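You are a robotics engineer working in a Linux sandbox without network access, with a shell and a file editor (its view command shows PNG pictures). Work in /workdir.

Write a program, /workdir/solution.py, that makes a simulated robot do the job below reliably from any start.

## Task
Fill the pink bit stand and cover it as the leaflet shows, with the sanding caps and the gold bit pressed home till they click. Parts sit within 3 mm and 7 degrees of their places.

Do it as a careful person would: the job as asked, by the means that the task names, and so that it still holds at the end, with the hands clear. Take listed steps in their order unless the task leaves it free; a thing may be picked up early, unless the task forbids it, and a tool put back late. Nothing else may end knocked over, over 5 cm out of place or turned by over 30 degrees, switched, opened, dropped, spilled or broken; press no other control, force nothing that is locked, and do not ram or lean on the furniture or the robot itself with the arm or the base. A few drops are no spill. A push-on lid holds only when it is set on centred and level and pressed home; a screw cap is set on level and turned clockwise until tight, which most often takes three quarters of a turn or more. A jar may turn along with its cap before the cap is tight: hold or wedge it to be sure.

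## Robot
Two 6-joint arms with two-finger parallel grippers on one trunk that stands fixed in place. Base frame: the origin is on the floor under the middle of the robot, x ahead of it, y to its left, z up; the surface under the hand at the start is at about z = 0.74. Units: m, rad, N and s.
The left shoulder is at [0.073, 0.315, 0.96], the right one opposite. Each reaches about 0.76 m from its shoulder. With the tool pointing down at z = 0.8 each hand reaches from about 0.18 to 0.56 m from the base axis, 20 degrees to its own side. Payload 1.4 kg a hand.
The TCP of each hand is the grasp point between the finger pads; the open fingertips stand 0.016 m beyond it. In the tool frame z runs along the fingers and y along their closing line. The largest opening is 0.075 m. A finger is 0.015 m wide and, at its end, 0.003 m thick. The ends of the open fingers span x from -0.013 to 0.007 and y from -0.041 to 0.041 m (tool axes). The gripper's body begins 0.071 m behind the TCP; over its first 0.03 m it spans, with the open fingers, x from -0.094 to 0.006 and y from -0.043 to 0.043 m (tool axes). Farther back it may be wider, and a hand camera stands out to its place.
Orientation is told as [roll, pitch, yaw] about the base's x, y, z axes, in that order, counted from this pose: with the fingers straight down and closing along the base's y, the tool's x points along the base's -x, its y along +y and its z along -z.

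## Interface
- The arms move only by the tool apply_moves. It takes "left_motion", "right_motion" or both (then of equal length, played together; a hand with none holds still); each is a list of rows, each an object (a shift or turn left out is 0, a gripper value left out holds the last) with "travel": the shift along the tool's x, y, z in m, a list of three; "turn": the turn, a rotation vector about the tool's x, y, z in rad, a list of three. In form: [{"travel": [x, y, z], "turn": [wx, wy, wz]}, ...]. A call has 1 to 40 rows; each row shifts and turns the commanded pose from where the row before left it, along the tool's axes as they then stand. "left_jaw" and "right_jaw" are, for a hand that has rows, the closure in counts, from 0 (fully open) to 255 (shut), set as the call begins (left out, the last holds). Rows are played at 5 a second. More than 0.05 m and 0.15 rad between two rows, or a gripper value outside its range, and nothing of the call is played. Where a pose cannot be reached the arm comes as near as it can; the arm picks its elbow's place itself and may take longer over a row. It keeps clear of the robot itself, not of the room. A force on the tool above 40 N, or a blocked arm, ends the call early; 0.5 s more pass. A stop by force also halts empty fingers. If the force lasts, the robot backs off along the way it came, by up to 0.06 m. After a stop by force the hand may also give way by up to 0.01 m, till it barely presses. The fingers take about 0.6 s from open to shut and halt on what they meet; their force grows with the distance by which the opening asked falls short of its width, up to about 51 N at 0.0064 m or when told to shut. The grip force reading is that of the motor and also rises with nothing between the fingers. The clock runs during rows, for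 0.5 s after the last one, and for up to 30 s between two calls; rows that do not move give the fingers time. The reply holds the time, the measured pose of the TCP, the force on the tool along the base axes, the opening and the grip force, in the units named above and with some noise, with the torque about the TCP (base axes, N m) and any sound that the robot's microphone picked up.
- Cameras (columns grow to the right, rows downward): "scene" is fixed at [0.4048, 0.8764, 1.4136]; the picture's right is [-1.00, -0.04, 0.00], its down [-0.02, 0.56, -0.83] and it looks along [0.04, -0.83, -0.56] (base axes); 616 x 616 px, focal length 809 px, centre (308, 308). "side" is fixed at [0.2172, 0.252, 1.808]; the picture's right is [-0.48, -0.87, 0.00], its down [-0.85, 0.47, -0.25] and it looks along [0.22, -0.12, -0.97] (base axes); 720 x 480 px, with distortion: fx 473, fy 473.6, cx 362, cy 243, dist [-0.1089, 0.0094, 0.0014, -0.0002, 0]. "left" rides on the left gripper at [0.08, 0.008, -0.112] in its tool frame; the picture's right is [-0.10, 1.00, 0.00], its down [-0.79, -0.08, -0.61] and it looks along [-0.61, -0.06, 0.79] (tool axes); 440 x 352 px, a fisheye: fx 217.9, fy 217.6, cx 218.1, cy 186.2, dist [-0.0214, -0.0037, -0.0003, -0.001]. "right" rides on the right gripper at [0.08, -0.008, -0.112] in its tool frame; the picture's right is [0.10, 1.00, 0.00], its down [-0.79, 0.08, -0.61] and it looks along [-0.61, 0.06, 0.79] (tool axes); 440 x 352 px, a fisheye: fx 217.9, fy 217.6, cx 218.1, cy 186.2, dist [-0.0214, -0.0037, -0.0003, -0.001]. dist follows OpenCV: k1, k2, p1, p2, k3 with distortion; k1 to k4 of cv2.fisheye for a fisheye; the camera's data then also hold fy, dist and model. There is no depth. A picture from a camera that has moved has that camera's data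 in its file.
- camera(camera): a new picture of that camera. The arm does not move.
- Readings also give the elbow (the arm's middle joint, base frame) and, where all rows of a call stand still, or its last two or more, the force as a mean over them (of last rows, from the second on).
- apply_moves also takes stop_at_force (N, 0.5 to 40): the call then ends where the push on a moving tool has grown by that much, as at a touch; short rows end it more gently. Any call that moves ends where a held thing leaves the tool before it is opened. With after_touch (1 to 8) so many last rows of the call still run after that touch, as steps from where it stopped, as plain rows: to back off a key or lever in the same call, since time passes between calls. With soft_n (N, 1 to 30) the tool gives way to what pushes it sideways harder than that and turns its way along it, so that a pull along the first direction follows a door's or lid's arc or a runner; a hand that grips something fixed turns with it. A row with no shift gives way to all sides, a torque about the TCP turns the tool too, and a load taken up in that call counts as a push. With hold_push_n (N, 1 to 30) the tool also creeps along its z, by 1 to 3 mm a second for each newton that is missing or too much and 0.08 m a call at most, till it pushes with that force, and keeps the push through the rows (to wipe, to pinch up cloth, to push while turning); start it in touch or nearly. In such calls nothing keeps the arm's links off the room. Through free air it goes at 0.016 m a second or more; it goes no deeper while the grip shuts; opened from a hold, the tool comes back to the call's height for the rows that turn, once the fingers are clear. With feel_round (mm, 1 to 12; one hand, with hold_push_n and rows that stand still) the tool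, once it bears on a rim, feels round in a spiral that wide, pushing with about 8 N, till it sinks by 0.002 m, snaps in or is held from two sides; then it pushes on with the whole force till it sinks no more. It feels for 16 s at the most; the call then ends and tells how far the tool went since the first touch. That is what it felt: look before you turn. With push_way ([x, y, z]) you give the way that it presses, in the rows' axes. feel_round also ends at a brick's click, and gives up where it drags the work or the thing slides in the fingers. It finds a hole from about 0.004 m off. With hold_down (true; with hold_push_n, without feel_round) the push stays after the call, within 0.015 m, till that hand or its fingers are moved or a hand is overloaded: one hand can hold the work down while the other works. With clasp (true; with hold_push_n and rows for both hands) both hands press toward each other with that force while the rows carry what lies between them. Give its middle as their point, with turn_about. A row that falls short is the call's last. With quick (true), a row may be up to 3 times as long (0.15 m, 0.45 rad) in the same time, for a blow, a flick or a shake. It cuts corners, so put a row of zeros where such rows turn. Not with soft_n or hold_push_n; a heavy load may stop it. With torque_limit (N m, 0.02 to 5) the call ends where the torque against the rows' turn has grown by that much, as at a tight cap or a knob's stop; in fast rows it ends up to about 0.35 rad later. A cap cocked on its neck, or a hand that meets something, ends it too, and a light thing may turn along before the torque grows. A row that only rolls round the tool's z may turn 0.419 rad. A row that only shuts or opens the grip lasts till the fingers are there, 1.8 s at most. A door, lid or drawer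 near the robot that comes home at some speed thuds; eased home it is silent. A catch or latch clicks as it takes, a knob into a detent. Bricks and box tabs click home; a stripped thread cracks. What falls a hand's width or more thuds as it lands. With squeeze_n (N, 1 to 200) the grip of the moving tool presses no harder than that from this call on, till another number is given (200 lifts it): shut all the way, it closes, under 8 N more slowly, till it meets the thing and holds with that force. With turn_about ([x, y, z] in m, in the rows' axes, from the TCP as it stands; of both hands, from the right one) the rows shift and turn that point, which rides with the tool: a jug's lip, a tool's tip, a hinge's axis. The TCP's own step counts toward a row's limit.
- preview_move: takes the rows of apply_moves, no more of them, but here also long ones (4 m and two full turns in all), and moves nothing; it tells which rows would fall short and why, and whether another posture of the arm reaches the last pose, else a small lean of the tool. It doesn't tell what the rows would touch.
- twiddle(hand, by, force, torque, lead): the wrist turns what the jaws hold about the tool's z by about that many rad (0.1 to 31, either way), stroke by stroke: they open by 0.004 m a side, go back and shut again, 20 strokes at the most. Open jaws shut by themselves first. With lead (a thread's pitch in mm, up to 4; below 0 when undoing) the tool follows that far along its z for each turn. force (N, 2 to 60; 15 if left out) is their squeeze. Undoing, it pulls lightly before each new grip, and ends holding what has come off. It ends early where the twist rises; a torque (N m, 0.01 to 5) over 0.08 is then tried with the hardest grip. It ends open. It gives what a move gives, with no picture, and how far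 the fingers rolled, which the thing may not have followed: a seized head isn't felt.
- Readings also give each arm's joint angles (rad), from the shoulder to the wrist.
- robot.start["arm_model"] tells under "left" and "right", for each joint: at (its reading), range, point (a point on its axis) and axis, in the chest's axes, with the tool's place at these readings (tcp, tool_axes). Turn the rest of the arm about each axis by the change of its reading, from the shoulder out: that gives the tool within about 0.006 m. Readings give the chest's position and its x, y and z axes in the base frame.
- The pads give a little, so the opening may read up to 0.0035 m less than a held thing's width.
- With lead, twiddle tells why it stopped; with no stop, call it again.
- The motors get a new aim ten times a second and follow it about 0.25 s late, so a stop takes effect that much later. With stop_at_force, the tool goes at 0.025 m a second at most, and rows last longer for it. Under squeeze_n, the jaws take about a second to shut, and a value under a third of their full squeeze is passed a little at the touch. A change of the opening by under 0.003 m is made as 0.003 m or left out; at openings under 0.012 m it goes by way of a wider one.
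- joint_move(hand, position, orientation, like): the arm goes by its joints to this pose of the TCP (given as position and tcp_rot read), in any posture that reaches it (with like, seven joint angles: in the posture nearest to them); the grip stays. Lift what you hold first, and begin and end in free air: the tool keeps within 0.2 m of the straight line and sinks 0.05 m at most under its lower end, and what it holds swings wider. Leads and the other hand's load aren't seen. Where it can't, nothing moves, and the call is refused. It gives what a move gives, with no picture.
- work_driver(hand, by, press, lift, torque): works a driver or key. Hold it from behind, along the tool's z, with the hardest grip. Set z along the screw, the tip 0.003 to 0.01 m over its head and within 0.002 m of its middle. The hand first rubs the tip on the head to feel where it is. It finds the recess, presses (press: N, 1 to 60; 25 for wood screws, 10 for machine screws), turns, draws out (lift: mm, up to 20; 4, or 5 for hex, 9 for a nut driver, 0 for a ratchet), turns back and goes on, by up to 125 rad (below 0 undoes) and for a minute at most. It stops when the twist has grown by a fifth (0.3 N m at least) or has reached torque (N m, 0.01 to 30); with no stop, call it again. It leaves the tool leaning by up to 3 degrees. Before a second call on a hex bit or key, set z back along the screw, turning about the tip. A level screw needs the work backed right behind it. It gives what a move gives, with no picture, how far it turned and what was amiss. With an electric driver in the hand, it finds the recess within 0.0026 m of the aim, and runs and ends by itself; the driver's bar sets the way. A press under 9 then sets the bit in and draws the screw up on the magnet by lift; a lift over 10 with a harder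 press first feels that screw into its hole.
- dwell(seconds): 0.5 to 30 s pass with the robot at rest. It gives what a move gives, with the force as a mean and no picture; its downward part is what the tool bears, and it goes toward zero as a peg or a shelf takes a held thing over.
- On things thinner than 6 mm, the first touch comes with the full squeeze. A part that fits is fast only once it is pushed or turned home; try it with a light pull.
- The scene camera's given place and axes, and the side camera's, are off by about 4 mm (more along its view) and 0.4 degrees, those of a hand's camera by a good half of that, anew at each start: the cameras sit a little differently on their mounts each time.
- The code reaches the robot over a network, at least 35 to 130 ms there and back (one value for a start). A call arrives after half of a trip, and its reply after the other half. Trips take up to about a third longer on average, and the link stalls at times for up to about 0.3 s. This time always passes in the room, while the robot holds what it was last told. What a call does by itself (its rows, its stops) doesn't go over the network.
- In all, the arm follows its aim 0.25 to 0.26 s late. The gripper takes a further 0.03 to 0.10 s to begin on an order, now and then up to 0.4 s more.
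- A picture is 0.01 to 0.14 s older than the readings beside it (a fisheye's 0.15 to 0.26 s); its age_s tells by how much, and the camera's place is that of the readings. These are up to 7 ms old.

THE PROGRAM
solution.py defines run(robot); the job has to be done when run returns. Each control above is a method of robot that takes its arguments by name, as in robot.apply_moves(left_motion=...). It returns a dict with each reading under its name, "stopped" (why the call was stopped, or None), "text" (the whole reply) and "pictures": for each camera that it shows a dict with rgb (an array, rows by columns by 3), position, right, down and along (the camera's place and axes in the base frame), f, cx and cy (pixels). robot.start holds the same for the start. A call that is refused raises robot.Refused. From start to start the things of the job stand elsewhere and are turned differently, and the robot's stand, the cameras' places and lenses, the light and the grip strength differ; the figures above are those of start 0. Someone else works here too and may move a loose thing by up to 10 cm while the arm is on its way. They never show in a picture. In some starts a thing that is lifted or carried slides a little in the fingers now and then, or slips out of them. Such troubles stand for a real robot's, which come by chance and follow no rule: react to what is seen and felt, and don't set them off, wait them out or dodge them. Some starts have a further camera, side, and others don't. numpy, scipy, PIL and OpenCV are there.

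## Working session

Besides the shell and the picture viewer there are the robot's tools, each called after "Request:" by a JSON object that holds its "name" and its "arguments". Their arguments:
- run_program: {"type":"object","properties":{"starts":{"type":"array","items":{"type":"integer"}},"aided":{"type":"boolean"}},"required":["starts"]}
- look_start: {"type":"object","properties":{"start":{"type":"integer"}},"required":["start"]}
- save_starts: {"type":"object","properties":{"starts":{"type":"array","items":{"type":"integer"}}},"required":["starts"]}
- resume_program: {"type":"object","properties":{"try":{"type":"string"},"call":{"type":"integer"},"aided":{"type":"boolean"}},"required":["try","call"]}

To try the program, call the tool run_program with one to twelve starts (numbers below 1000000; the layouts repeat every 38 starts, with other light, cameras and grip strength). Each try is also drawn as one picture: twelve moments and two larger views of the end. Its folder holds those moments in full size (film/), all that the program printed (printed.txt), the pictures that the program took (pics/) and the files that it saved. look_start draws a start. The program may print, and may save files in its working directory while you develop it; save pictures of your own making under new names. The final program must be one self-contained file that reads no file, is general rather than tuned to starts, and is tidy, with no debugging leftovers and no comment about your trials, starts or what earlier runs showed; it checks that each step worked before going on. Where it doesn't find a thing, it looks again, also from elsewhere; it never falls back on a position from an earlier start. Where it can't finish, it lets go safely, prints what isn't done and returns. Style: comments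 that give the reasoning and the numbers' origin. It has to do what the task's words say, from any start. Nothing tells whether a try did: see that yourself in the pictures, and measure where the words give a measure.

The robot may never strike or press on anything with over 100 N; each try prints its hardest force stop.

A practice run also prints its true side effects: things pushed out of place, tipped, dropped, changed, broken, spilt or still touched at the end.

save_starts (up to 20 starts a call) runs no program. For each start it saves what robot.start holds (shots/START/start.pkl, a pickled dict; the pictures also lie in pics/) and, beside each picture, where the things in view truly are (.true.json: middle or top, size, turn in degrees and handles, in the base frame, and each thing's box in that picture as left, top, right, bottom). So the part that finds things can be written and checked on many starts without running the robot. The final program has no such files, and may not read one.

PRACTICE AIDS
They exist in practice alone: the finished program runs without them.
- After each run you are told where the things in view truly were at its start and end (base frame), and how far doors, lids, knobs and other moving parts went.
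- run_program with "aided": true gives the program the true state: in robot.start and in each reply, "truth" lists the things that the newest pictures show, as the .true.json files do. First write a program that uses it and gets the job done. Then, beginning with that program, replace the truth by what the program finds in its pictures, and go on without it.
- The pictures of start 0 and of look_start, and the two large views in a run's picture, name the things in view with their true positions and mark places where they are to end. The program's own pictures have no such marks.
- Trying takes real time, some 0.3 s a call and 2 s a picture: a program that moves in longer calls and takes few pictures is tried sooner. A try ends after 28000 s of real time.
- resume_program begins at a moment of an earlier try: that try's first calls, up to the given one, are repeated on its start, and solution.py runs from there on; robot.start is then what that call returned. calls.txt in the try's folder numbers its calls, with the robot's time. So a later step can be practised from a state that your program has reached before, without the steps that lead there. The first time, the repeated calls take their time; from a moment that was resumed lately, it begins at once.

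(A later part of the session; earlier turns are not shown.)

View /workdir/view/a.png

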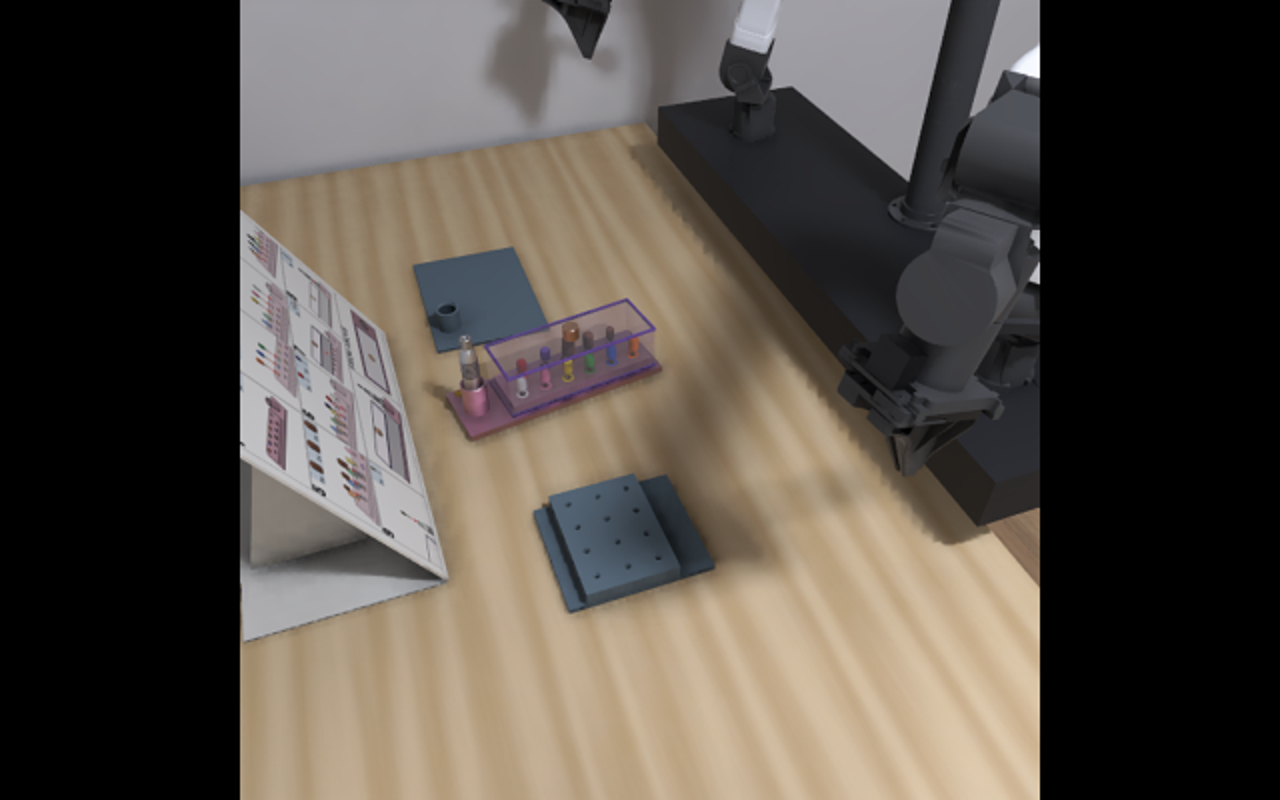

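```bash
cd /workdir; cat src/e_room.py; cat src/g_parts.py
```

```text
from d_track import *


# ---------------------------------------------------------------- keeping clear

def tool_axes(azimuth, tilt, roll=0.0):
    """Tool orientations: pointing down, then swung by tilt toward the azimuth with the camera's side
    low (a negative tilt leans back, with the fingers' flare low), then rolled out of that plane."""
    azimuth, tilt, roll = np.broadcast_arrays(azimuth, tilt, roll)
    return spin(2, azimuth) @ spin(0, roll) @ spin(1, -tilt) @ frame(DOWN_POSE)


def placed(turns, points, origin=(0, 0, 0)):
    """Poses with these orientations whose point origin (tool frame) lies at the points."""
    M = np.array(turns)
    M[..., :3, 3] = points - M[..., :3, :3] @ np.asarray(origin, float)
    return M


def inverse_all(poses):
    M = np.zeros_like(poses)
    M[..., :3, :3], M[..., 3, 3] = np.swapaxes(poses[..., :3, :3], -1, -2), 1
    M[..., :3, 3] = -(poses[..., None, :3, 3] @ poses[..., :3, :3])[..., 0, :]
    return M


def carry_all(poses, points):
    return points @ np.swapaxes(poses[..., :3, :3], -1, -2) + poses[..., None, :3, 3]


def bearing(hand, point):
    """Azimuth of a point from a hand's shoulder."""
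    d = point - SHOULDER[hand]
    return np.arctan2(d[1], d[0])


def box_balls(box, step=6 * MM):
    """Points along a box's upper edges, which a flat side of the hand may meet between its own points."""
    (x0, y0, _), (x1, y1, z) = box.low, box.high
    p = [(x, y, z) for x in np.arange(x0, x1, step) for y in (y0, y1)]
    p += [(x, y, z) for y in np.arange(y0, y1, step) for x in (x0, x1)]
    return np.c_[carry(box.M, p), np.zeros(len(p))]


class Room:
    """Obstacles above the table: boxes, and balls as rows of x, y, z and radius."""

    def __init__(self, boxes=(), balls=()):
        self.boxes = list(boxes)
        self.balls = np.concatenate([np.zeros((0, 4)), *balls])

    def near(self, point, reach):
        return Room([box for box in self.boxes if box.distance(point) < reach],
                    [self.balls[norm(self.balls[:, :3] - point) < reach]])

    def distance(self, points):
        d = np.full(points.shape[:-1], 1.0)
        for box in self.boxes:
            d = np.minimum(d, box.distance(points))
        if len(self.balls):
            d = np.minimum(d, (norm(points[..., None, :] - self.balls[:, :3]) - self.balls[:, 3]).min(-1))
        return d

    def clearance(self, poses, opening, enough=0.03):
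        """Least distance of a hand in each pose from the obstacles, counted up to enough."""
        least, opening = np.full(len(poses), enough), np.broadcast_to(opening, len(poses))
        if self.boxes:
            points = carry_all(poses, hand_points(opening))
            tops = [box.corners()[:, 2].max() + enough for box in self.boxes]
            pose, k = np.nonzero(points[..., 2] < max(tops))
            points = points[pose, k]
            for box, top in zip(self.boxes, tops):
                low = points[:, 2] < top
                np.minimum.at(least, pose[low], box.distance(points[low]))
        # Most balls are plainly beyond the fingertips or beside the fingers.
        p = self.balls[:, :3] @ poses[:, :3, :3] - poses[:, None, :3, 3] @ poses[:, :3, :3]
        reach, back = enough + self.balls[:, 3], TIP - p[..., 2]
        pose, k = np.nonzero((back > -reach) & (np.abs(p[..., 1]) < opening[:, None] / 2 + 0.6 * back + 2 * reach))
        np.minimum.at(least, pose, hand_distance(p[pose, k], opening[pose]) - self.balls[k, 3])
        return least


def height_of_hand(poses, opening):
    """Height of a hand's lowest point over the table."""
    up = poses[:, 2, :3]
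    return (up @ SHUT_HAND.T + (up * np.reshape(opening, (-1, 1))) @ HAND_SPREAD.T).min(1) + poses[:, 2, 3] - TABLE


def arm_balls(arm, q):
    """Balls that enclose an arm from its elbow to the fingertips, for many postures."""
    frames = arm.chain(q, arm.true_links)
    elbow, wrist, yaw = (frames[i][..., :3, 3] for i in (2, 3, 4))
    links = np.stack([elbow + t * (wrist - elbow) for t in (0, 0.25, 0.5, 0.75, 1)] + [yaw], -2)
    centres = np.concatenate([links, carry_all(frames[-1], HAND_BALLS[:, :3])], -2)
    radii = np.r_[[0.055] * 6, HAND_BALLS[:, 3]]
    return np.concatenate([centres, np.broadcast_to(radii[:, None], centres.shape[:-1] + (1,))], -1)


def ball_gap(a, b):
    return (norm(a[..., :, None, :3] - b[..., None, :, :3]) - a[..., :, None, 3] - b[..., None, :, 3]).min((-1, -2))
from f_rig import *


# ---------------------------------------------------------------- colours
# Medians from balanced pictures. The first six are what the parts are seen against.

PALETTE = {"wood": (161, 131, 99), "shaded wood": (84, 65, 46), "tray": (72, 77, 80), "shaded tray": (38, 40, 40),
           "stand": (118, 85, 90), "shaded stand": (112, 68, 76), "orange": (171, 82, 29), "blue": (34, 61, 121),
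           "green": (44, 103, 53), "yellow": (165, 136, 40), "pink": (158, 89, 109), "white": (171, 160, 154),
           "purple": (63, 40, 78), "red": (124, 38, 36), "cap": (97, 62, 47), "mandrel": (34, 31, 33),
           "gold": (89, 63, 24)}
COLOURS = list(PALETTE)
BACKGROUNDS = 6


def hue_and_light(rgb):
    """Two log ratios, which shading leaves alone, and the log brightness. The 8 tames dark noise."""
    r, g, b = np.moveaxis(np.log(np.asarray(rgb, np.float32) + 8), -1, 0)
    return r - g + 1j * (b - g), np.log(np.mean(rgb, -1, dtype=np.float32) + 8)


def colour_chances(rgb, behind):
    """For each pixel the chance of each colour of the palette; the rest is for none of them. The
    tray's and the stand's colours count only where behind says that these may show, and shade is
    far likelier on a wall."""
    hue, light = (a[..., None] for a in hue_and_light(rgb))
    centre, level = hue_and_light(list(PALETTE.values()))
    off = (hue - centre) * np.conj(centre) / np.abs(centre)
    # Noise is some 2 grey levels; gloss and blur mostly make a colour paler, not different.
    sideways = 0.025 + 2 * np.exp(-light) + 0.05 * np.abs(centre)
    paler = sideways + 0.12 * np.abs(centre)
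    misfit = (off.real / paler) ** 2 + (off.imag / sideways) ** 2 + ((light - level) / 0.42) ** 2
    likely = (1 + misfit / 8) ** -6 / (sideways * paler)
    for colour in ("tray", "stand"):
        likely[..., COLOURS.index(colour)] *= behind[colour]
        likely[..., COLOURS.index("shaded " + colour)] *= behind[colour] * (1 + 5 * behind["wall"])
    return likely / (likely.sum(-1, keepdims=True) + 0.5)


# ---------------------------------------------------------------- the small parts

SHANK, SHANK_RADIUS = 25 * MM, 1.2 * MM
OUTLINE_POINTS, OUTLINE_STEPS = 24, 46


def outlines(profile):
    """A head's silhouette at each angle between its axis and the sight line, as complex numbers (real
    part toward the top): evenly spaced points and their outward normals."""
    table = []
    for slant in np.linspace(0, np.pi / 2, OUTLINE_STEPS):
        ring = circle(32)[:, :2] * (np.cos(slant), 1)
        points = np.concatenate([ring * r + (z * np.sin(slant), 0) for z, r in profile])
        hull = cv2.convexHull(points.astype(np.float32))[:, 0] @ np.array([1, 1j])
        hull = np.r_[hull, hull[:1]]
        way = np.r_[0, np.cumsum(np.abs(np.diff(hull)))]
        at = np.arange(OUTLINE_POINTS) * way[-1] / OUTLINE_POINTS
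        before, here, after = (np.interp((at + d) % way[-1], way, hull) for d in (-0.7 * MM, 0, 0.7 * MM))
        table.append((here, -1j * (after - before) / np.abs(after - before)))
    return np.array(table, np.complex64)


class Part:
    """A bit, a cap or the handpiece. Its place is that of its head's middle, and its axis runs from foot
    to top. The profile has rows of height over the foot and radius; below it a bit has its shank."""

    def __init__(self, name, profile, waist=None):
        self.name, self.colour = name, name.split()[-1]
        self.profile = np.array(profile) * MM
        self.is_cap, self.is_bit = self.colour == "cap", bool(self.profile[0, 0])
        self.length, self.radius = self.profile.max(0)
        self.middle = (self.profile[0, 0] + self.length) / 2
        self.waist = waist or self.profile[:2, 0].mean() + 3 * MM * self.is_cap      # where it is best held
        self.flip = frame(rot(EY * np.pi), UP * 2 * self.middle)                     # the head end for end
        self.outlines = outlines(self.profile - (self.middle, 0))
        # Balls along the axis that fill it: offsets from the middle, and radii.
        z = np.linspace(self.profile[0, 0] + 0.6 * self.radius, self.length - 0.7 * self.radius,
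                        4 if self.length < 0.06 else 12)
        shank = [(s, SHANK_RADIUS) for s in np.arange(SHANK_RADIUS, SHANK, 4 * MM) if self.is_bit]
        self.beads = np.r_[np.c_[z, np.interp(z, *self.profile.T)], np.reshape(shank, (-1, 2))] - (self.middle, 0)
        # Points on it with which it may rest on something, from the middle.
        rings = [np.c_[r * np.array([(1, 0), (0, 1), (-1, 0), (0, -1)]), [z] * 4] for z, r in self.profile]
        self.skin = np.concatenate(rings + [[(0, 0, z)] for z, _ in shank]) - UP * self.middle
        # Its radius at every millimetre of its height, for the pads. A mandrel has a steel collar.
        self.heights = np.arange(0.5 * MM, self.length, MM)
        self.radii = np.interp(self.heights, *self.profile.T, left=SHANK_RADIUS)
        self.collar = (self.radius + 1.2 * MM) * (self.colour == "mandrel")
        if self.collar:
            self.radii[(self.heights > SHANK) & (self.heights < self.profile[0, 0])] = self.collar
        self.centre = self.axis = None                 # None while it is held or lost
        self.last = None                               # where to begin looking for it then
        self.gauged = False                            # whether its top was told from its foot in a hand

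    def point(self, height):
        return self.centre + (height - self.middle) * self.axis

    def frame(self):
        """A frame at its foot, with z along it and y level."""
        level = unit(cross(UP, self.axis) + 1e-9 * EY)
        return frame(np.stack([cross(level, self.axis), level, self.axis], 1), self.point(0))

    def put(self, M):
        self.centre, self.axis = carry(M, UP * self.middle), M[:3, 2]

    def lose(self, near):
        self.last, self.centre, self.axis = near, None, None

    def take_fit(self, centre, axis, boxes):
        """From afar the ends of a cap look much alike, so what a close look told of them is kept. A small
        error in height is taken out: a part stands or lies on the table, a box or a hole's floor."""
        if self.is_cap and self.gauged and self.axis is not None and axis @ self.axis < -0.7:
            axis = -axis
        self.centre, self.axis = centre, UP if axis[2] > np.cos(14 * DEG) else axis
        skin = carry(self.frame(), self.skin + UP * self.middle)
        floor = np.full(len(skin), TABLE)
        for box in boxes:
            top = box.corners()[:, 2].max()
            over = box.distance(skin * (1, 1, 0) + UP * (top - 3 * MM)) < -1.5 * MM
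            floor[over] = np.maximum(floor[over], top - HOLE_DEPTH * (skin[over, 2].min(initial=1) < top - 7 * MM))
        gap = (skin[:, 2] - floor).min()
        if abs(gap) < 2.5 * MM:
            self.centre = self.centre - gap * UP

    def balls(self, M=None):
        M = self.frame() if M is None else M
        return np.c_[carry(M, (self.beads[:, :1] + self.middle) * UP), self.beads[:, 1]]


def make_parts():
    """Profiles in mm, measured from close pictures. The order is the leaflet's."""
    drum = [(25, 6), (42, 6)]
    bullet = [(25, 6), (34, 6), (40, 4.7), (44, 2.9), (47, 0.8)]
    dome = [(25, 6), (37, 6), (40.3, 4.6), (42, 2)]
    profiles = {"orange": drum, "blue": bullet, "green": dome, "yellow": drum, "pink": bullet, "white": dome,
                "small mandrel": [(27.5, 3.3), (36, 3.3), (39, 1.8)],
                "medium mandrel": [(27.5, 4.7), (39.5, 4.7), (43, 2.6)],
                "large mandrel": [(27.5, 6.2), (44, 6.2), (48, 3.5)],
                "small cap": [(0, 4.8), (13, 4.8), (14.6, 3.3)],
                "medium cap": [(0, 6.3), (16.7, 6.3), (19, 4.2)],
                "large cap": [(0, 7.8), (21, 7.8), (24, 5.3)],
                "purple": [(29, 6), (43, 6)],
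                "red": [(24.5, 6.5), (34.5, 6.5), (38.7, 5.2), (41, 2.5)],
                "gold": [(25, 3.3), (38, 3.3), (40, 2)]}
    parts = {name: Part(name, profile) for name, profile in profiles.items()}
    return dict(parts, handpiece=Part("handpiece", [(0, 9.7), (76, 9.7), (92, 6), (93, 5), (106, 5)], 68 * MM))


def backdrop(boxes, eye, points):
    """For an image of points: how far along the sight lines the nearest box is met (1 = at the
    point), and where the tray, the stand and an upright wall of theirs may show."""
    depth = np.full(points.shape[:2], 9, np.float32)
    behind = {colour: np.zeros(depth.shape, np.uint8) for colour in ("tray", "stand")}
    wall = np.zeros(depth.shape, np.uint8)
    for box in boxes:
        entry = box.entry(eye, points)
        nearer = entry < depth
        depth[nearer] = entry[nearer]
        wall[nearer] = box.local(eye + depth[nearer, None] * (points[nearer] - eye))[:, 2] < box.high[2] - 0.2 * MM
        if box.colour:
            behind[box.colour] |= cv2.dilate(np.uint8(entry < np.inf), np.ones((7, 7), np.uint8))
    behind["wall"] = cv2.dilate(wall, np.ones((3, 3), np.uint8))
    return depth, behind


def colour_peaks(views, boxes, colour, low, high, count):
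    """The places between two corners at which the views agree on a small patch of a colour."""
    step = 2.5 * MM
    cells = np.stack(np.meshgrid(*(np.arange(a, b, step, np.float32) for a, b in zip(low, high)), indexing="ij"), -1)
    votes, weight = np.zeros((2,) + cells.shape[:3], np.float32)
    for view in views:
        if "colours" not in view.shared:
            pixels = view.eye + view.rays(np.stack(np.indices(view.free.shape)[::-1], -1))
            depth, behind = backdrop(boxes, view.eye, pixels)
            chances = colour_chances(cv2.GaussianBlur(view.rgb, (0, 0), 0.7), behind)
            seen = np.where(chances.max(-1) > 0.4, chances.argmax(-1), -1)
            view.shared["colours"] = np.dstack([seen, depth]).astype(np.float32)
        if view.shared.get("region") != (*low, *high):
            uv, distance = view.project(cells), norm(cells - view.eye)
            seen, depth = np.moveaxis(view.read(uv, view.shared["colours"], cv2.INTER_NEAREST), -1, 0)
            w = (distance < depth) * view.shows(uv) * np.minimum(0.2 / distance, 1.2) ** 2
            view.shared.update(region=(*low, *high), cells=(seen.astype(np.int8), w.astype(np.float32)))
        seen, w = view.shared["cells"]
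        weight += w
        votes += w * (seen == COLOURS.index(colour))
    share = votes / (weight + 0.5)
    # A head stands out from what is round it; a wall of the same colour does not.
    score = ndimage.gaussian_filter(share, 0.9) - ndimage.gaussian_filter(share, (4, 4, 0))
    top = np.argwhere((score == ndimage.maximum_filter(score, 7)) & (score > 0.1))
    top = top[np.argsort(-score[tuple(top.T)])][:count]
    return [(score[tuple(i)], cells[tuple(i)].astype(float)) for i in top]


class Patches:
    """What some views show round one point, each redrawn as by a plain camera that looks straight at
    it. Places in a patch are complex numbers."""
    HALF, PITCH = 64, 0.7 * MM

    def __init__(self, views, point, colour, boxes, balls, most=6):
        steps = np.arange(-self.HALF, self.HALF + 1) * self.PITCH
        near = slice(self.HALF - 14, self.HALF + 15)
        self.boxes = [box for box in boxes if box.distance(point) < 0.08]
        self.balls = balls[norm(balls[:, :3] - point) < 0.05]
        found = []
        for view in views:
            if not view.shows(view.project(point + 8 * MM * np.r_[np.eye(3), -np.eye(3)])).any():
                continue
            sight, distance = unit(point - view.eye), norm(point - view.eye)
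            axes = np.array([*across(sight), sight])
            plane = point + steps[None, :, None] * axes[0] + steps[:, None, None] * axes[1]
            uv = view.project(plane)
            depth, behind = backdrop(self.boxes, view.eye, plane)
            depth *= distance * view.shows(uv)
            worth = np.mean(depth[near, near] > distance - 3 * MM) * min(0.17 / distance, 1.2) ** 2
            found.append((worth, view, axes, distance, uv, depth, behind))
        found = [f for f in sorted(found, key=lambda f: -f[0])[:most] if f[0] > 0.02]
        self.views = [f[1] for f in found]
        self.axes = np.reshape([f[2] for f in found], (-1, 3, 3))
        self.eyes = np.reshape([view.eye for view in self.views], (-1, 3))
        distance = np.array([f[3] for f in found])
        self.focal, self.weight = distance / self.PITCH, np.minimum(0.17 / distance, 1.2) ** 2
        self.origin = self.HALF + 1j * (self.HALF + len(steps) * np.arange(len(found)))
        if found:
            rgb = np.concatenate([f[1].read(f[4], how=cv2.INTER_CUBIC) for f in found]).clip(0)
            depth = np.concatenate([f[5] for f in found]).astype(np.float32)
            behind = {name: np.concatenate([f[6][name] for f in found]) for name in behind}
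            chances = colour_chances(cv2.GaussianBlur(rgb, (0, 0), 0.6), behind)
            # Another part's colour may lie in front of this one, so it tells less against it.
            own = chances[..., COLOURS.index(colour)]
            evidence = 1.3 * own - 0.3 - 0.7 * chances[..., :BACKGROUNDS].sum(-1)
            self.head = np.dstack([cv2.GaussianBlur(evidence.astype(np.float32), (0, 0), 0.8), depth])
            self.shank, self.wall = np.dstack([np.log(rgb + 20), depth]), behind["wall"].astype(np.float32)

    def project(self, points):
        """Places and depths of points (..., 3) in all patches (..., patches)."""
        c = np.einsum("vij,...j->...vi", self.axes, points) - np.einsum("vij,vj->vi", self.axes, self.eyes)
        return self.origin + self.focal * (c[..., 0] + 1j * c[..., 1]) / c[..., 2], c[..., 2]

    def read(self, image, places):
        uv = np.ascontiguousarray(places, np.complex64).view(np.float32).reshape(len(places), -1, 2)
        return cv2.remap(image, uv, None, cv2.INTER_LINEAR).reshape(places.shape + (-1,))

    def judge(self, part, centres, axes):
        """For each pose: the head's contrast summed over the views, the shank's (for a cap: its
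        mouth's), and how much of the head's outline is in sight."""
        at, depth = self.project(centres)
        run = self.project(centres + MM * axes)[0] - at + 1e-9
        scale = self.focal / depth
        sine, along = np.minimum(np.abs(run) / (MM * scale), 1), scale * run / np.abs(run)
        table = part.outlines[np.round(np.arcsin(sine) / (np.pi / 2) * (OUTLINE_STEPS - 1)).astype(int)]
        rim, normal = (table[:, :, k] * along[..., None].astype(np.complex64) for k in (0, 1))
        offsets = np.array([-2.2, -0.8, 0.8, 2.2], np.float32) * np.float32(MM)
        got = self.read(self.head, (at[..., None] + rim)[..., None] + normal[..., None] * offsets)
        shows = got[..., 1:3, 1] > depth[..., None, None] - 0.6 * part.radius
        shows = shows[..., 0] & shows[..., 1]
        cosine = np.sqrt(1 - sine * sine)
        near = np.where(np.sum(axes[:, None] * (centres[:, None] - self.eyes), -1) > 0, -1, 1)      # the eye's end
        contrast = got[..., 0] @ np.array([0.2, 0.3, -0.3, -0.2], np.float32)
        if part.collar:              # where it hides the head, its own rim counts, which may be of any shade
            hub = ((SHANK + MM - part.middle) * sine)[..., None]
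            spoke = table[:, :, 0] - hub
            within = np.hypot(spoke.real / (cosine[..., None] + 0.1), spoke.imag) / part.collar + 1e-6
            got = self.read(self.shank, at[..., None, None] + along[..., None, None] *
                            (hub[..., None] + (spoke / within)[..., None] * (0.8, 1.2)))
            edge = np.tanh(np.abs(got[..., 0, :3] - got[..., 1, :3]) @ np.ones(3, np.float32) / 0.6)
            contrast = np.where((within < 1) & (near[..., None] < 0), 0.6 * edge, contrast)
        contrast = (contrast - 0.3) * shows
        head, visible = contrast.mean(2) @ self.weight, shows.mean(2) @ self.weight

        if part.is_cap:              # the open end has a dark hollow, and the closed one has none
            end = at + near * part.middle * sine * along
            spots = 0.5 * part.radius * np.r_[0, np.exp(1j * np.arange(6) * np.pi / 3)]
            spots = end[..., None] + (spots.real * cosine[..., None] + 1j * spots.imag) * along[..., None]
            wall = (at - near * 0.5 * part.radius * cosine * along)[..., None] + 0.5j * part.radius * along[..., None] * [-1, 0, 1]
            got, body = self.read(self.shank, spots), self.read(self.shank, wall)[..., :3].mean((-1, -2))
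            hollow = np.clip((body - np.sort(got[..., :3].mean(-1), -1)[..., 1] - 0.35) / 0.3, -1, 1)
            shows = (got[..., 0, 3] > depth - part.length) * (cosine > 0.4) * (sine > 0.3)
            return head, 0.12 * (-near * hollow * shows) @ self.weight, visible

        # A shank mirrors the room and has no colour of its own: it is a line unlike both its sides.
        # It ends at the foot, which tells it from the long lines that edges and shadows make.
        heights = np.r_[-8, -4, 2:23:4] * MM - part.middle
        place, deep = self.project(centres[:, None] + heights[:, None] * axes[:, None])
        got = self.read(self.shank, place[..., None] + 1j * along[:, None, :, None] * np.array([-2.4, 0, 2.4]) * MM)
        sides = [np.abs(got[..., 1, :3] - got[..., k, :3]) @ np.ones(3, np.float32) / 3 for k in (0, 2)]
        shows = (got[..., 1, 3] > deep - MM) & (got[..., 0, 3] > 0) & (got[..., 2, 3] > 0)
        darker = got[..., 1, 1] < np.minimum(got[..., 0, 1], got[..., 2, 1])
        shows &= ~(darker & (self.read(self.wall, place)[..., 0] > 0.5))       # a low wall is a dark line, too
        shows &= np.abs(heights)[:, None] * sine[:, None] > -table[:, None, :, 0].real.min(-1) + 1.5 * MM
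        line = (np.tanh(np.minimum(*sides) / 0.2) - np.r_[0, 0, [0.35] * 6][:, None]) * np.r_[-1, -1, [1.3] * 6][:, None]
        return head, ((line * shows).mean(1) * sine) @ self.weight, visible


def unrest(part, centres, axes, boxes, balls):
    """What speaks against poses of a part at rest: it is sunk into the table, a box or another part,
    it floats, or it is neither flat nor upright. An upright bit's shank may be in a hole."""
    level = unit(cross(axes, UP + 1e-6 * EX))
    points = centres[:, None] + part.skin @ np.stack([cross(axes, level), level, axes], 1)
    clear = np.min([points[..., 2] - TABLE] + [box.distance(points) for box in boxes], 0)
    shank = ~part.skin[:, :2].any(1)
    in_hole = (axes[:, 2] > 0.9) & np.any(shank & (clear < -2 * MM), 1)
    gap = np.where(in_hole[:, None] & shank, points[..., 2] - (TABLE + TRAY_TOP - HOLE_DEPTH), clear).min(1)
    lean = np.arccos(np.clip(np.abs(axes[:, 2]), 0, 1))
    askew = np.minimum(np.minimum(lean, np.pi / 2 - lean) / (15 * DEG), 1)
    beads = centres[:, None] + part.beads[:, :1] * axes[:, None]
    overlap = part.beads[:, 1:] + balls[:, 3] - norm(beads[:, :, None] - balls[:, :3])
    return (np.maximum(-gap - MM, 0) / (20 * MM) + np.clip(overlap.max((1, 2), initial=0) / (25 * MM) - 0.03, 0, 0.2)
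            + np.interp(gap / MM, (1, 6, 16, 40), (0, 0.08, 0.08, 0.3)) + 0.03 * askew
            + (axes[:, 2] < -0.8) * (0.02 if part.is_cap else 0.04) - 0.06 * in_hole)


class Fit:
    """The best pose of a part in some patches, found by breeding: the best poses of each round have
    children that differ from them by less and less."""

    def __init__(self, part, patches, centre, axis, shift, turn):
        self.centre, self.axis = centre, axis
        self.score, self.quality, self.line, self.visible, self.merit = -1, 0, 0, 0, 0
        if not patches.views:
            return
        wide, total = turn > 0.5, patches.weight.sum()
        centres, axes = np.array([centre]), np.array([axis])
        rounds = 11 if wide else 7
        for k, (ds, dt) in enumerate(zip(np.geomspace(shift, 0.12 * MM, rounds), np.geomspace(turn, 0.012, rounds))):
            n = (900 if k == 0 else 360) if wide else 200
            parent = np.arange(n) % len(centres)
            size = RANDOM.uniform(0.3, 1.3, (n, 1))
            new = unit(axes[parent] + size * dt * RANDOM.normal(size=(n, 3)))
            if wide and k == 0:
                new[::2] = unit(new[::2] * (1, 1, 0.05))
            if wide and k < 7:                           # a head alone hardly tells its ends apart
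                new[RANDOM.random(n) < 0.3] *= -1
            centres = np.r_[centres, centres[parent] + size * ds * RANDOM.normal(size=(n, 3))]
            axes = np.r_[axes, new]
            head, line, visible = patches.judge(part, centres, axes)
            score = (head + 0.6 * line) / total - unrest(part, centres, axes, patches.boxes, patches.balls)
            best = np.argsort(-score)[:max((40 if wide else 24) - 4 * k, 6)]
            centres, axes = centres[best], axes[best]
        i = best[0]
        self.centre, self.axis, self.score, self.visible = centres[0], axes[0], score[i], visible[i]
        self.quality, self.line = head[i] / (visible[i] + 0.1) + 0.3, line[i] / total
        self.merit = self.score * total / (0.7 * visible[i] + 0.3 * total + 0.05) + 0.3
```

```bash
cd /workdir; cat src/h_plan.py; sed -n 1,75p src/c_marks.py
```

```text
from g_parts import *


# ---------------------------------------------------------------- planning a grasp
# Each way to do a step gets a risk, a rough chance of trouble, and the least risky is taken.
# A bit that lies flat can be carried straight to its hole only if it happens to point the right
# way: the hand has to lean back by 35 degrees to take it and forward by 55 to stand it up. Any other
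# is first laid out on the bare end of the table, pointing that way.

SPINS = np.arange(0, 360, 10) * DEG
SLANTS = np.arange(-35, 66, 5) * DEG       # those at which a hand can hold a part upright
THUMB = np.array([0.0018, 0, TIP])         # the middle of the shut fingertips
PINCH = np.array([0, 0, 0.012])            # the point of the tool that has to be exact in a grasp
LET_GO = 6 * MM                            # the jaws open by this much to release a part


class Plan:
    """A hand at a pose, open by so much, round a part of that width whose frame in the tool's is held."""

    def __init__(self, risk=np.inf, hand=None, pose=None, opening=None, held=None, width=None):
        self.risk, self.hand, self.pose, self.opening, self.held, self.width = risk, hand, pose, opening, held, width
        self.wedged, self.pin = False, None        # for a wedged bit, how the other hand holds the tray


def held_frames(slant, skew, height, x, depth):
    """Frames of a part in the tool's. slant is the angle from the fingers' direction to its foot, toward
    the camera, and skew its angle to the pads; the point at that height of its axis is at (x, 0, depth)."""
    M = spin(1, slant + np.pi) @ spin(0, skew)
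    M[..., :3, 3] = np.stack(np.broadcast_arrays(x, 0, depth), -1) - np.asarray(height)[..., None] * M[..., :3, 2]
    return M


def slant_of(held):
    return np.arctan2(-held[..., 0, 2], -held[..., 2, 2])


def nearness(clearance):
    """Risk of passing a thing this closely, when place and motion are each good to a millimetre."""
    return np.where(clearance > 0, 0.25 * np.exp(-np.maximum(clearance, 0) / (1.4 * MM)), 0.25 - clearance / (12 * MM))


def pose_risks(arm, poses, opening, fixed, loose, lifts=(0,)):
    """Risk of having a hand in each pose, and at some heights over it, among things that give way
    and things that do not. What cannot be done at all has a risk over 1, which grows with the fault."""
    opening = np.broadcast_to(opening, len(poses))
    height = height_of_hand(poses, opening)
    risk = 0.15 * nearness(height) + np.maximum(-height, 0) / (3 * MM) + 8 * np.maximum(poses[:, 2, 2] + 0.42, 0)
    hopeful = risk < 3
    risk[~hopeful] += 2
    at = np.flatnonzero(hopeful)
    raised = np.repeat(poses[None, at], len(lifts), 0)
    raised[..., 2, 3] += np.array(lifts)[:, None]
    free = leeway(arm.angles(raised[::max(len(lifts) - 1, 1)], 1)).min(0)
    risk[at] += 0.04 * np.exp(-np.maximum(free, 0) / 0.15) + 10 * np.clip(0.07 - free, 0, 0.2)
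    at, raised = at[free > -0.1], raised[:, free > -0.1]
    hard, soft = (room.clearance(raised.reshape(-1, 4, 4), np.tile(opening[at], len(lifts)), 0.008)
                  .reshape(len(lifts), -1).min(0) for room in (fixed, loose))
    risk[at] += 0.7 * nearness(hard) + np.maximum(-hard, 0) / (4 * MM) + nearness(soft)
    return risk


def way_down(part):
    """Heights over a grasp or a goal at which the hand is checked; from the last it is clear of the part."""
    return np.array([0, 0.15, 0.35, 0.65, 1]) * max(0.034, 0.65 * part.length)


def grip_risks(part, slant, skew, height, x, depth):
    """How surely the pads close on a part: (risk, its frame once they have squared it, its width)."""
    by_ends = np.abs(skew) > 55 * DEG
    held = held_frames(slant, np.sign(skew) * by_ends * np.pi / 2, height, x, depth)
    inside = within_pad(carry_all(held, part.heights[:, None] * UP))
    # The pads may meet what lies up to 1.5 mm outside them, and can count on what is as far inside.
    radius = np.where(inside > -1.5 * MM, part.radii, 0).max(1)
    inside = np.where(part.radii > radius[:, None] - 0.4 * MM, inside, -0.01)
    length, deepest = np.clip(inside / (1.5 * MM), 0, 1).sum(1), inside.max(1)
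    balls = part.balls(np.eye(4))
    fouled = (balls[:, 3] - finger_distance(carry_all(held, balls[:, :3]), 2 * radius[:, None] + MM)).max(1)
    by_sides = 0.2 * np.exp(-length / 3) + np.maximum(fouled, 0) / (4 * MM) + 0.03 * (radius < 2 * MM) + 0.22 * skew ** 2
    ends = within_pad(carry_all(held_frames(slant, skew, height, x, depth), np.outer([0, part.length], UP))).min(1)
    deepest = np.where(by_ends, ends, deepest)
    risk = np.where(by_ends, (0.04 if part.is_cap else 0.14) + 0.3 * (np.abs(skew) - np.pi / 2) ** 2, by_sides)
    risk += 0.35 * np.exp(-np.maximum(deepest, 0) / (1.3 * MM)) + np.maximum(-deepest, 0) / (3 * MM)
    held[by_ends, 1, 3] = -held[by_ends, 1, 2] * part.length / 2
    return risk, held, np.where(by_ends, part.length, 2 * radius)


def goal_plan(arm, goal, held, width, fixed, loose, lifts):
    """Poses and risks, for every turn about its axis, of bringing a part in some holds to its goal."""
    poses = goal @ spin(2, SPINS) @ inverse_all(held)[..., None, :, :]
    fixed, loose = fixed.near(goal[:3, 3], 0.3), loose.near(goal[:3, 3], 0.3)
    risks = pose_risks(arm, poses.reshape(-1, 4, 4), width + LET_GO, fixed, loose, lifts)
    return poses, risks.reshape(poses.shape[:-2])


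def goal_risks(arm, part, goal, fixed, loose):
    """What each slant risks at the goal. The more a hand leans, the more it slips sideways as it pushes."""
    held = held_frames(SLANTS, 0 * SLANTS, part.waist + 0 * SLANTS, 0, 0.011)
    risks = goal_plan(arm, goal, held, 2 * part.radius, fixed, loose, way_down(part)[::4])[1]
    return risks.min(1) + 0.04 * SLANTS ** 2


def laying_rise(slant):
    """The least angle at which a part held at this slant can be let go over the table."""
    middle = np.where(slant > 0, 100 * DEG, -80 * DEG)
    return np.maximum(np.abs(slant - middle) - 45 * DEG, 0)


def breed(risks_of, genes, low, high, scale):
    """The least risky genes within bounds: the best of each round have children that differ from them
    by less and less."""
    for k, size in enumerate(np.geomspace(1, 0.1, 9)):
        risks = risks_of(genes)
        order = np.argsort(risks)[:max(40 - 6 * k, 5)]
        shape = (170, len(scale))
        changes = size * scale * RANDOM.normal(size=shape) * (RANDOM.random(shape) < 0.6)
        genes = np.r_[genes[order], np.clip(np.resize(genes[order], shape) + changes, low, high)]
    return risks[order[0]], genes[:1]


def hopeful(arm, poses, most=600):
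    """Most poses drawn at random are plainly out of the question; these are the numbers of the best."""
    keep = np.flatnonzero((poses[:, 2, 2] < -0.42) & (height_of_hand(poses, 0.02) > -5 * MM))
    return keep[np.argsort(-np.minimum(leeway(arm.angles(poses[keep], 1)), 0.07), kind="stable")[:most]]


def best_grasp(arm, hand, part, onward, fixed, loose, tried, firm):
    """The least risky way for a hand to take a part. onward gives what each slant risks at the goal;
    with None the part is only to be laid down elsewhere. tried are poses that failed. For a firm pull
    the pads have to reach past the head's lower end, as it creeps out of them a little."""
    M = part.frame()
    fixed, loose = fixed.near(part.centre, 0.22), loose.near(part.centre, 0.22)
    neighbours = loose.balls[norm(loose.balls[:, None] - part.balls()).min(1) > 0]

    def poses_of(genes):
        return M @ spin(2, genes[:, 5]) @ inverse_all(held_frames(*genes[:, :5].T))

    def risks_of(genes):
        slant, skew, poses = genes[:, 0], genes[:, 1], poses_of(genes)
        risk, held, width = grip_risks(part, *genes[:, :5].T)
        opening = np.minimum(width + genes[:, 6], WIDE_OPEN)
        risk += pose_risks(arm, poses, opening, fixed, loose, way_down(part))
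        others = carry_all(inverse_all(poses), neighbours[:, :3])            # would they be pinched along with it?
        caught = np.minimum(within_pad(others) + neighbours[:, 3], opening[:, None] / 2 - np.abs(others[..., 1]))
        risk += 0.3 * np.clip(caught.max(1, initial=-1) / (2 * MM) + 0.3, 0, 1)
        if onward is None:
            risk += 0.12 * laying_rise(slant_of(held)) * (np.abs(skew) < 55 * DEG)
        else:                              # its foot has to stand out, and the head must not swing
            risk += np.interp(slant, SLANTS, onward) + (width < 3 * MM)
            risk += 0.1 * np.clip(1 + within_pad(held[:, :3, 3]) / (4 * MM), 0, 3)
        if firm:
            head = carry_all(held, np.outer(part.profile[0, 0] + np.array([1, 8]) * MM, UP))
            risk += 40 * np.maximum(4 * MM - within_pad(head).min(1), 0) + 0.1 * slant ** 2 + np.abs(skew)
        for pose in tried:
            risk += 0.1 * np.exp(-np.abs(poses - pose)[:, :3].reshape(len(poses), -1).sum(1) / 0.8)
        return risk

    # Genes: slant, skew, height, x, depth, turn about the part's axis, and what the jaws open beyond it.
    low = np.array([-4, -np.pi / 2, 2 * MM, -6 * MM, 3 * MM, -4, 4 * MM])
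    high = np.array([4, np.pi / 2, part.length - 2 * MM, 5 * MM, 15.5 * MM, 4, 24 * MM])
    if onward is not None:
        low[:3] = SLANTS[0], 0, max(part.profile[0, 0] + 2 * MM, part.waist - 10 * MM)
        high[:3] = SLANTS[-1], 0, min(high[2], part.waist + 10 * MM)
    genes = RANDOM.uniform(low, high, (5000, 7))
    genes[:, 3:5] = RANDOM.uniform((-1 * MM, 10 * MM), (3 * MM, 14 * MM), (len(genes), 2))
    if onward is None:
        genes[::3, 1] *= 0.2
        genes[1::3, 1:3] = np.c_[np.sign(genes[1::3, 1]) * np.pi / 2, 0 * genes[1::3, 1] + part.length / 2]
    genes = genes[hopeful(arm, poses_of(genes))]
    if not len(genes):
        return Plan()
    risk, best = breed(risks_of, genes, low, high, np.array([0.2, 0.2, 3 * MM, 1.5 * MM, 1.5 * MM, 0.2, 4 * MM]))
    _, held, width = grip_risks(part, *best[:, :5].T)
    return Plan(risk, hand, poses_of(best)[0], min(width[0] + best[0, 6], WIDE_OPEN), held[0], width[0])


def best_pin(arm, hand, tray, part, fixed, loose):
    """How shut fingertips can hold the tray down and leave the other hand room to pull at a part."""
    base, block = TRAY_BOXES
    bit = carry(inverse(tray), part.centre)[:2]
    puller = np.c_[part.centre - HAND_BALLS[:3, 2:3] * UP, HAND_BALLS[:3, 3]]

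    def poses_of(genes):
        x, y, azimuth, tilt, roll = genes.T
        poses = placed(tool_axes(azimuth, tilt) @ spin(2, roll), carry(tray, np.c_[x, y, 0 * x]), THUMB)
        floor = np.where(x > block.low[0] + 10 * MM, TRAY_TOP, base.high[2])          # the block or the ledge
        poses[:, 2, 3] += floor + 4 * MM - (carry_all(poses, SHUT_HAND[:12])[..., 2].min(1) - TABLE)
        return poses

    def risks_of(genes):
        poses, edges = poses_of(genes), np.array([base.low[:2], base.high[:2]])
        # The tray would tip about the edge from which the fingertips have the worst lever against the pull.
        lever = ((genes[:, None, :2] - edges) / (bit - edges)).min((1, 2))
        q = arm.angles(poses, 1)
        crowded = np.maximum(0.012 - ball_gap(arm_balls(arm, q), puller), 0)
        return (pose_risks(arm, poses, 0, fixed, loose, (0, 0.008, 0.02, 0.04)) + 0.6 * (1 - lever) ** 2
                + 0.05 * genes[:, 3] ** 2 + 12 * crowded + 0.4 * np.maximum(0.3 - leeway(q), 0))

    # Genes: x and y on the tray, azimuth, tilt, and the roll about the fingers.
    ahead = bearing(hand, part.centre)
    low = np.r_[base.low[:2] + 10 * MM, ahead - 1.2, 0, -2]
    high = np.r_[block.high[:2] - 10 * MM, ahead + 1.2, 62 * DEG, 2]
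    genes = RANDOM.uniform(low, high, (6000, 5))
    genes = genes[hopeful(arm, poses_of(genes))]
    if not len(genes):
        return Plan()
    risk, best = breed(risks_of, genes, low, high, np.array([8 * MM, 8 * MM, 0.15, 0.08, 0.2]))
    return Plan(risk, hand, poses_of(best)[0], 0)


def lying_frames(part, places, headings, rise):
    """Frames of a part with its middle over the places, rising by an angle, just clear of the table."""
    turns = spin(2, headings) @ spin(1, np.pi / 2 - rise)
    middles = places + UP * (0.8 * MM - (part.skin @ turns[0, 2, :3]).min())
    return placed(np.tile(turns, (len(places), 1, 1)), np.repeat(middles, len(turns), 0), UP * part.middle)


def best_lay(arms, grasp, part, onward, fixed, loose, marks):
    """Where to lay a held part so that a hand can take it leaning back: (plan, the part's frame).
    onward gives, by hand, what that risks at the goal."""
    side = 1 if grasp.hand == "left" else -1
    places = grid([0.27, 0.31, 0.35], side * np.arange(-0.1, 0.46, 0.05), TABLE).reshape(-1, 3)
    headings = np.arange(0, 360, 20) * DEG
    flat = lying_frames(part, places, headings, 0)
    leaning = flat @ inverse(held_frames(55 * DEG, 0, part.waist, 0, 0.0135))
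    later = np.min([risk + pose_risks(arms[hand], leaning, 0.025, fixed, loose) for hand, risk in onward.items()], 0)
    # It should lie well apart from all else, so that it is easy to see and may roll a little.
    beads = carry_all(flat, part.balls(np.eye(4))[:, :3])
    later = np.minimum(later, 1) + 0.3 * np.exp(-np.minimum(fixed.distance(beads), loose.distance(beads)).min(1) / 0.025)
    # But far from the landmarks, a camera's place is known only to some 5 mm.
    later += 0.8 * np.maximum(norm(flat[:, None, :3, 3] - marks).min(1) - 0.25, 0)
    order = np.argsort(later + 0.03 * RANDOM.random(len(later)))[:100]
    best, opening = (Plan(), None), min(grasp.width + LET_GO, WIDE_OPEN)
    for rise in np.array([0, 25, -25, 50, -50]) * DEG:           # let go at an angle, it falls over by itself
        if 0.12 * abs(rise) + later[order].min() < best[0].risk:
            frames = lying_frames(part, places, headings, rise)[order]
            poses = (frames[:, None] @ spin(2, SPINS) @ inverse(grasp.held)).reshape(-1, 4, 4)
            drop = np.maximum(1.5 * MM - height_of_hand(poses, opening), 0)
            poses[:, 2, 3] += drop
            risks = pose_risks(arms[grasp.hand], poses, opening, fixed, loose) + drop / (80 * MM) + 0.12 * abs(rise)
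            risks += np.repeat(later[order], len(SPINS))
            risks += 2 * np.maximum(np.abs(poses[:, 2, 1]) - 0.5, 0)         # it would rest on the lower finger
            i = risks.argmin()
            if risks[i] < best[0].risk:
                best = Plan(risks[i], grasp.hand, poses[i], opening, grasp.held, grasp.width), frames[i // len(SPINS)]
    return best
from b_arm import *


# ---------------------------------------------------------------- the landmarks
# Sizes are measured from pictures, in frames under the middle of each block, plate or cover.

STAND_TOP = 20 * MM
STAND_BOXES = [Box((-0.1035, -0.0423, 0), (0.152, 0.0423, 0.0077), "stand"),
               Box((-0.094, -0.0335, 0), (0.094, 0.0335, 0.019), "stand")]       # under its chamfer
STAND_FACE = Box((-0.0929, -0.0324, 0), (0.0929, 0.0324, STAND_TOP))
CUP = np.array([0.125, 0, 0.050])            # middle of the cup's rim
CUP_BOX = Box((0.110, -0.015, 0), (0.140, 0.015, 0.050), "stand")
STAND_COLOUR = np.array([120.0, 88.0, 96.0])
# The leaflet's plan: for each bit its hole (mm), and the radius and colour of the ring round it.
RINGS = {"orange": (-75, 16, 7.6, (180, 96, 58)), "blue": (-45, 16, 7.6, (61, 74, 139)),
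         "green": (-15, 16, 7.6, (70, 112, 73)), "yellow": (15, 16, 7.6, (180, 153, 73)),
         "pink": (45, 16, 7.6, (183, 113, 141)), "white": (75, 16, 7.6, (189, 178, 181)),
         "small mandrel": (-60, -16, 6.1, (102, 67, 57)), "medium mandrel": (-30, -16, 7.3, (102, 67, 57)),
         "large mandrel": (0, -16, 8.7, (102, 67, 57)), "purple": (30, -16, 7.6, (86, 53, 107)),
         "red": (60, -16, 7.6, (137, 50, 54))}
HOLES = {name: np.array([x * MM, y * MM, STAND_TOP]) for name, (x, y, _, _) in RINGS.items()}

TRAY_TOP = 20 * MM
LEDGE = 6 * MM
TRAY_BOXES = [Box((-0.0858, -0.0668, 0), (0.0662, 0.0668, 0.0055), "tray"),
              Box((-0.049, -0.0666, 0), (0.049, 0.0666, 0.0206), "tray")]
TRAY_COLOUR = np.array([68.0, 77.0, 84.0])
TRAY_HOLES = grid(np.arange(-1, 2) * 0.032, np.arange(-1.5, 2) * 0.032, TRAY_TOP).reshape(-1, 3)
HOLE_DEPTH = 14 * MM                       # in both

PLATE_BOX = Box((-0.075, -0.105, 0), (0.075, 0.105, 0.006), "tray")
HOLDER = np.array([0.050, 0.061, 0.006])     # where the handpiece's foot stands on the plate
HOLDER_BOX = Box(HOLDER - (0.015, 0.015, 0), HOLDER + (0.015, 0.015, 0.032), "tray")

COVER_BOX = Box((-0.097, -0.036, 0), (0.097, 0.036, 0.059))
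KNOB_BOX = Box((-0.009, -0.009, 0.059), (0.009, 0.009, 0.075))
COVER_RIM = np.array([0.0952, 0.0344, 0.058])      # a corner of the purple upper frame's centre line
PURPLE = unit([-0.1, -0.65, 0.75])         # colour weights that see it against wood, plate and stand
LIGHT = unit(np.ones(3))                   # colour weights that see brightness


def tint(colour, against):
    """Weights that see a colour but give zero for another one in any light or shade."""
    b = unit(against)
    return unit(colour - (colour @ b) * b)


class Edges:
    """Points on the edges of a thing: place, tangent, outward direction, the colour weights under
    which the picture gets darker on the way out, and the number of the edge that each is on."""

    def __init__(self, point, tangent, outward, weight, group=0):
        self.point = np.reshape(point, (-1, 3))
        self.tangent, self.outward, self.weight = (
            np.broadcast_to(a, self.point.shape) for a in (tangent, outward, weight))
        self.group = np.broadcast_to(group, len(self.point))

    def fields(self):
        return self.point, self.tangent, self.outward, self.weight, self.group

    def only(self, keep):
        return Edges(*(a[keep] for a in self.fields()))

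    @staticmethod
    def join(many):
        *fields, _ = (np.concatenate(a) for a in zip(*(e.fields() for e in many)))
        first = np.cumsum([0] + [e.group.max(initial=0) + 1 for e in many])
        return Edges(*fields, np.concatenate([e.group + n for e, n in zip(many, first)]))

    def in_picture(self, view):
        """Pixel positions and outward unit normals."""
        uv = view.project(self.point)
        t = unit(view.project(self.point + MM * self.tangent) - uv)
        n = np.stack([t[:, 1], -t[:, 0]], 1)
        out = view.project(self.point + MM * self.outward) - uv
```

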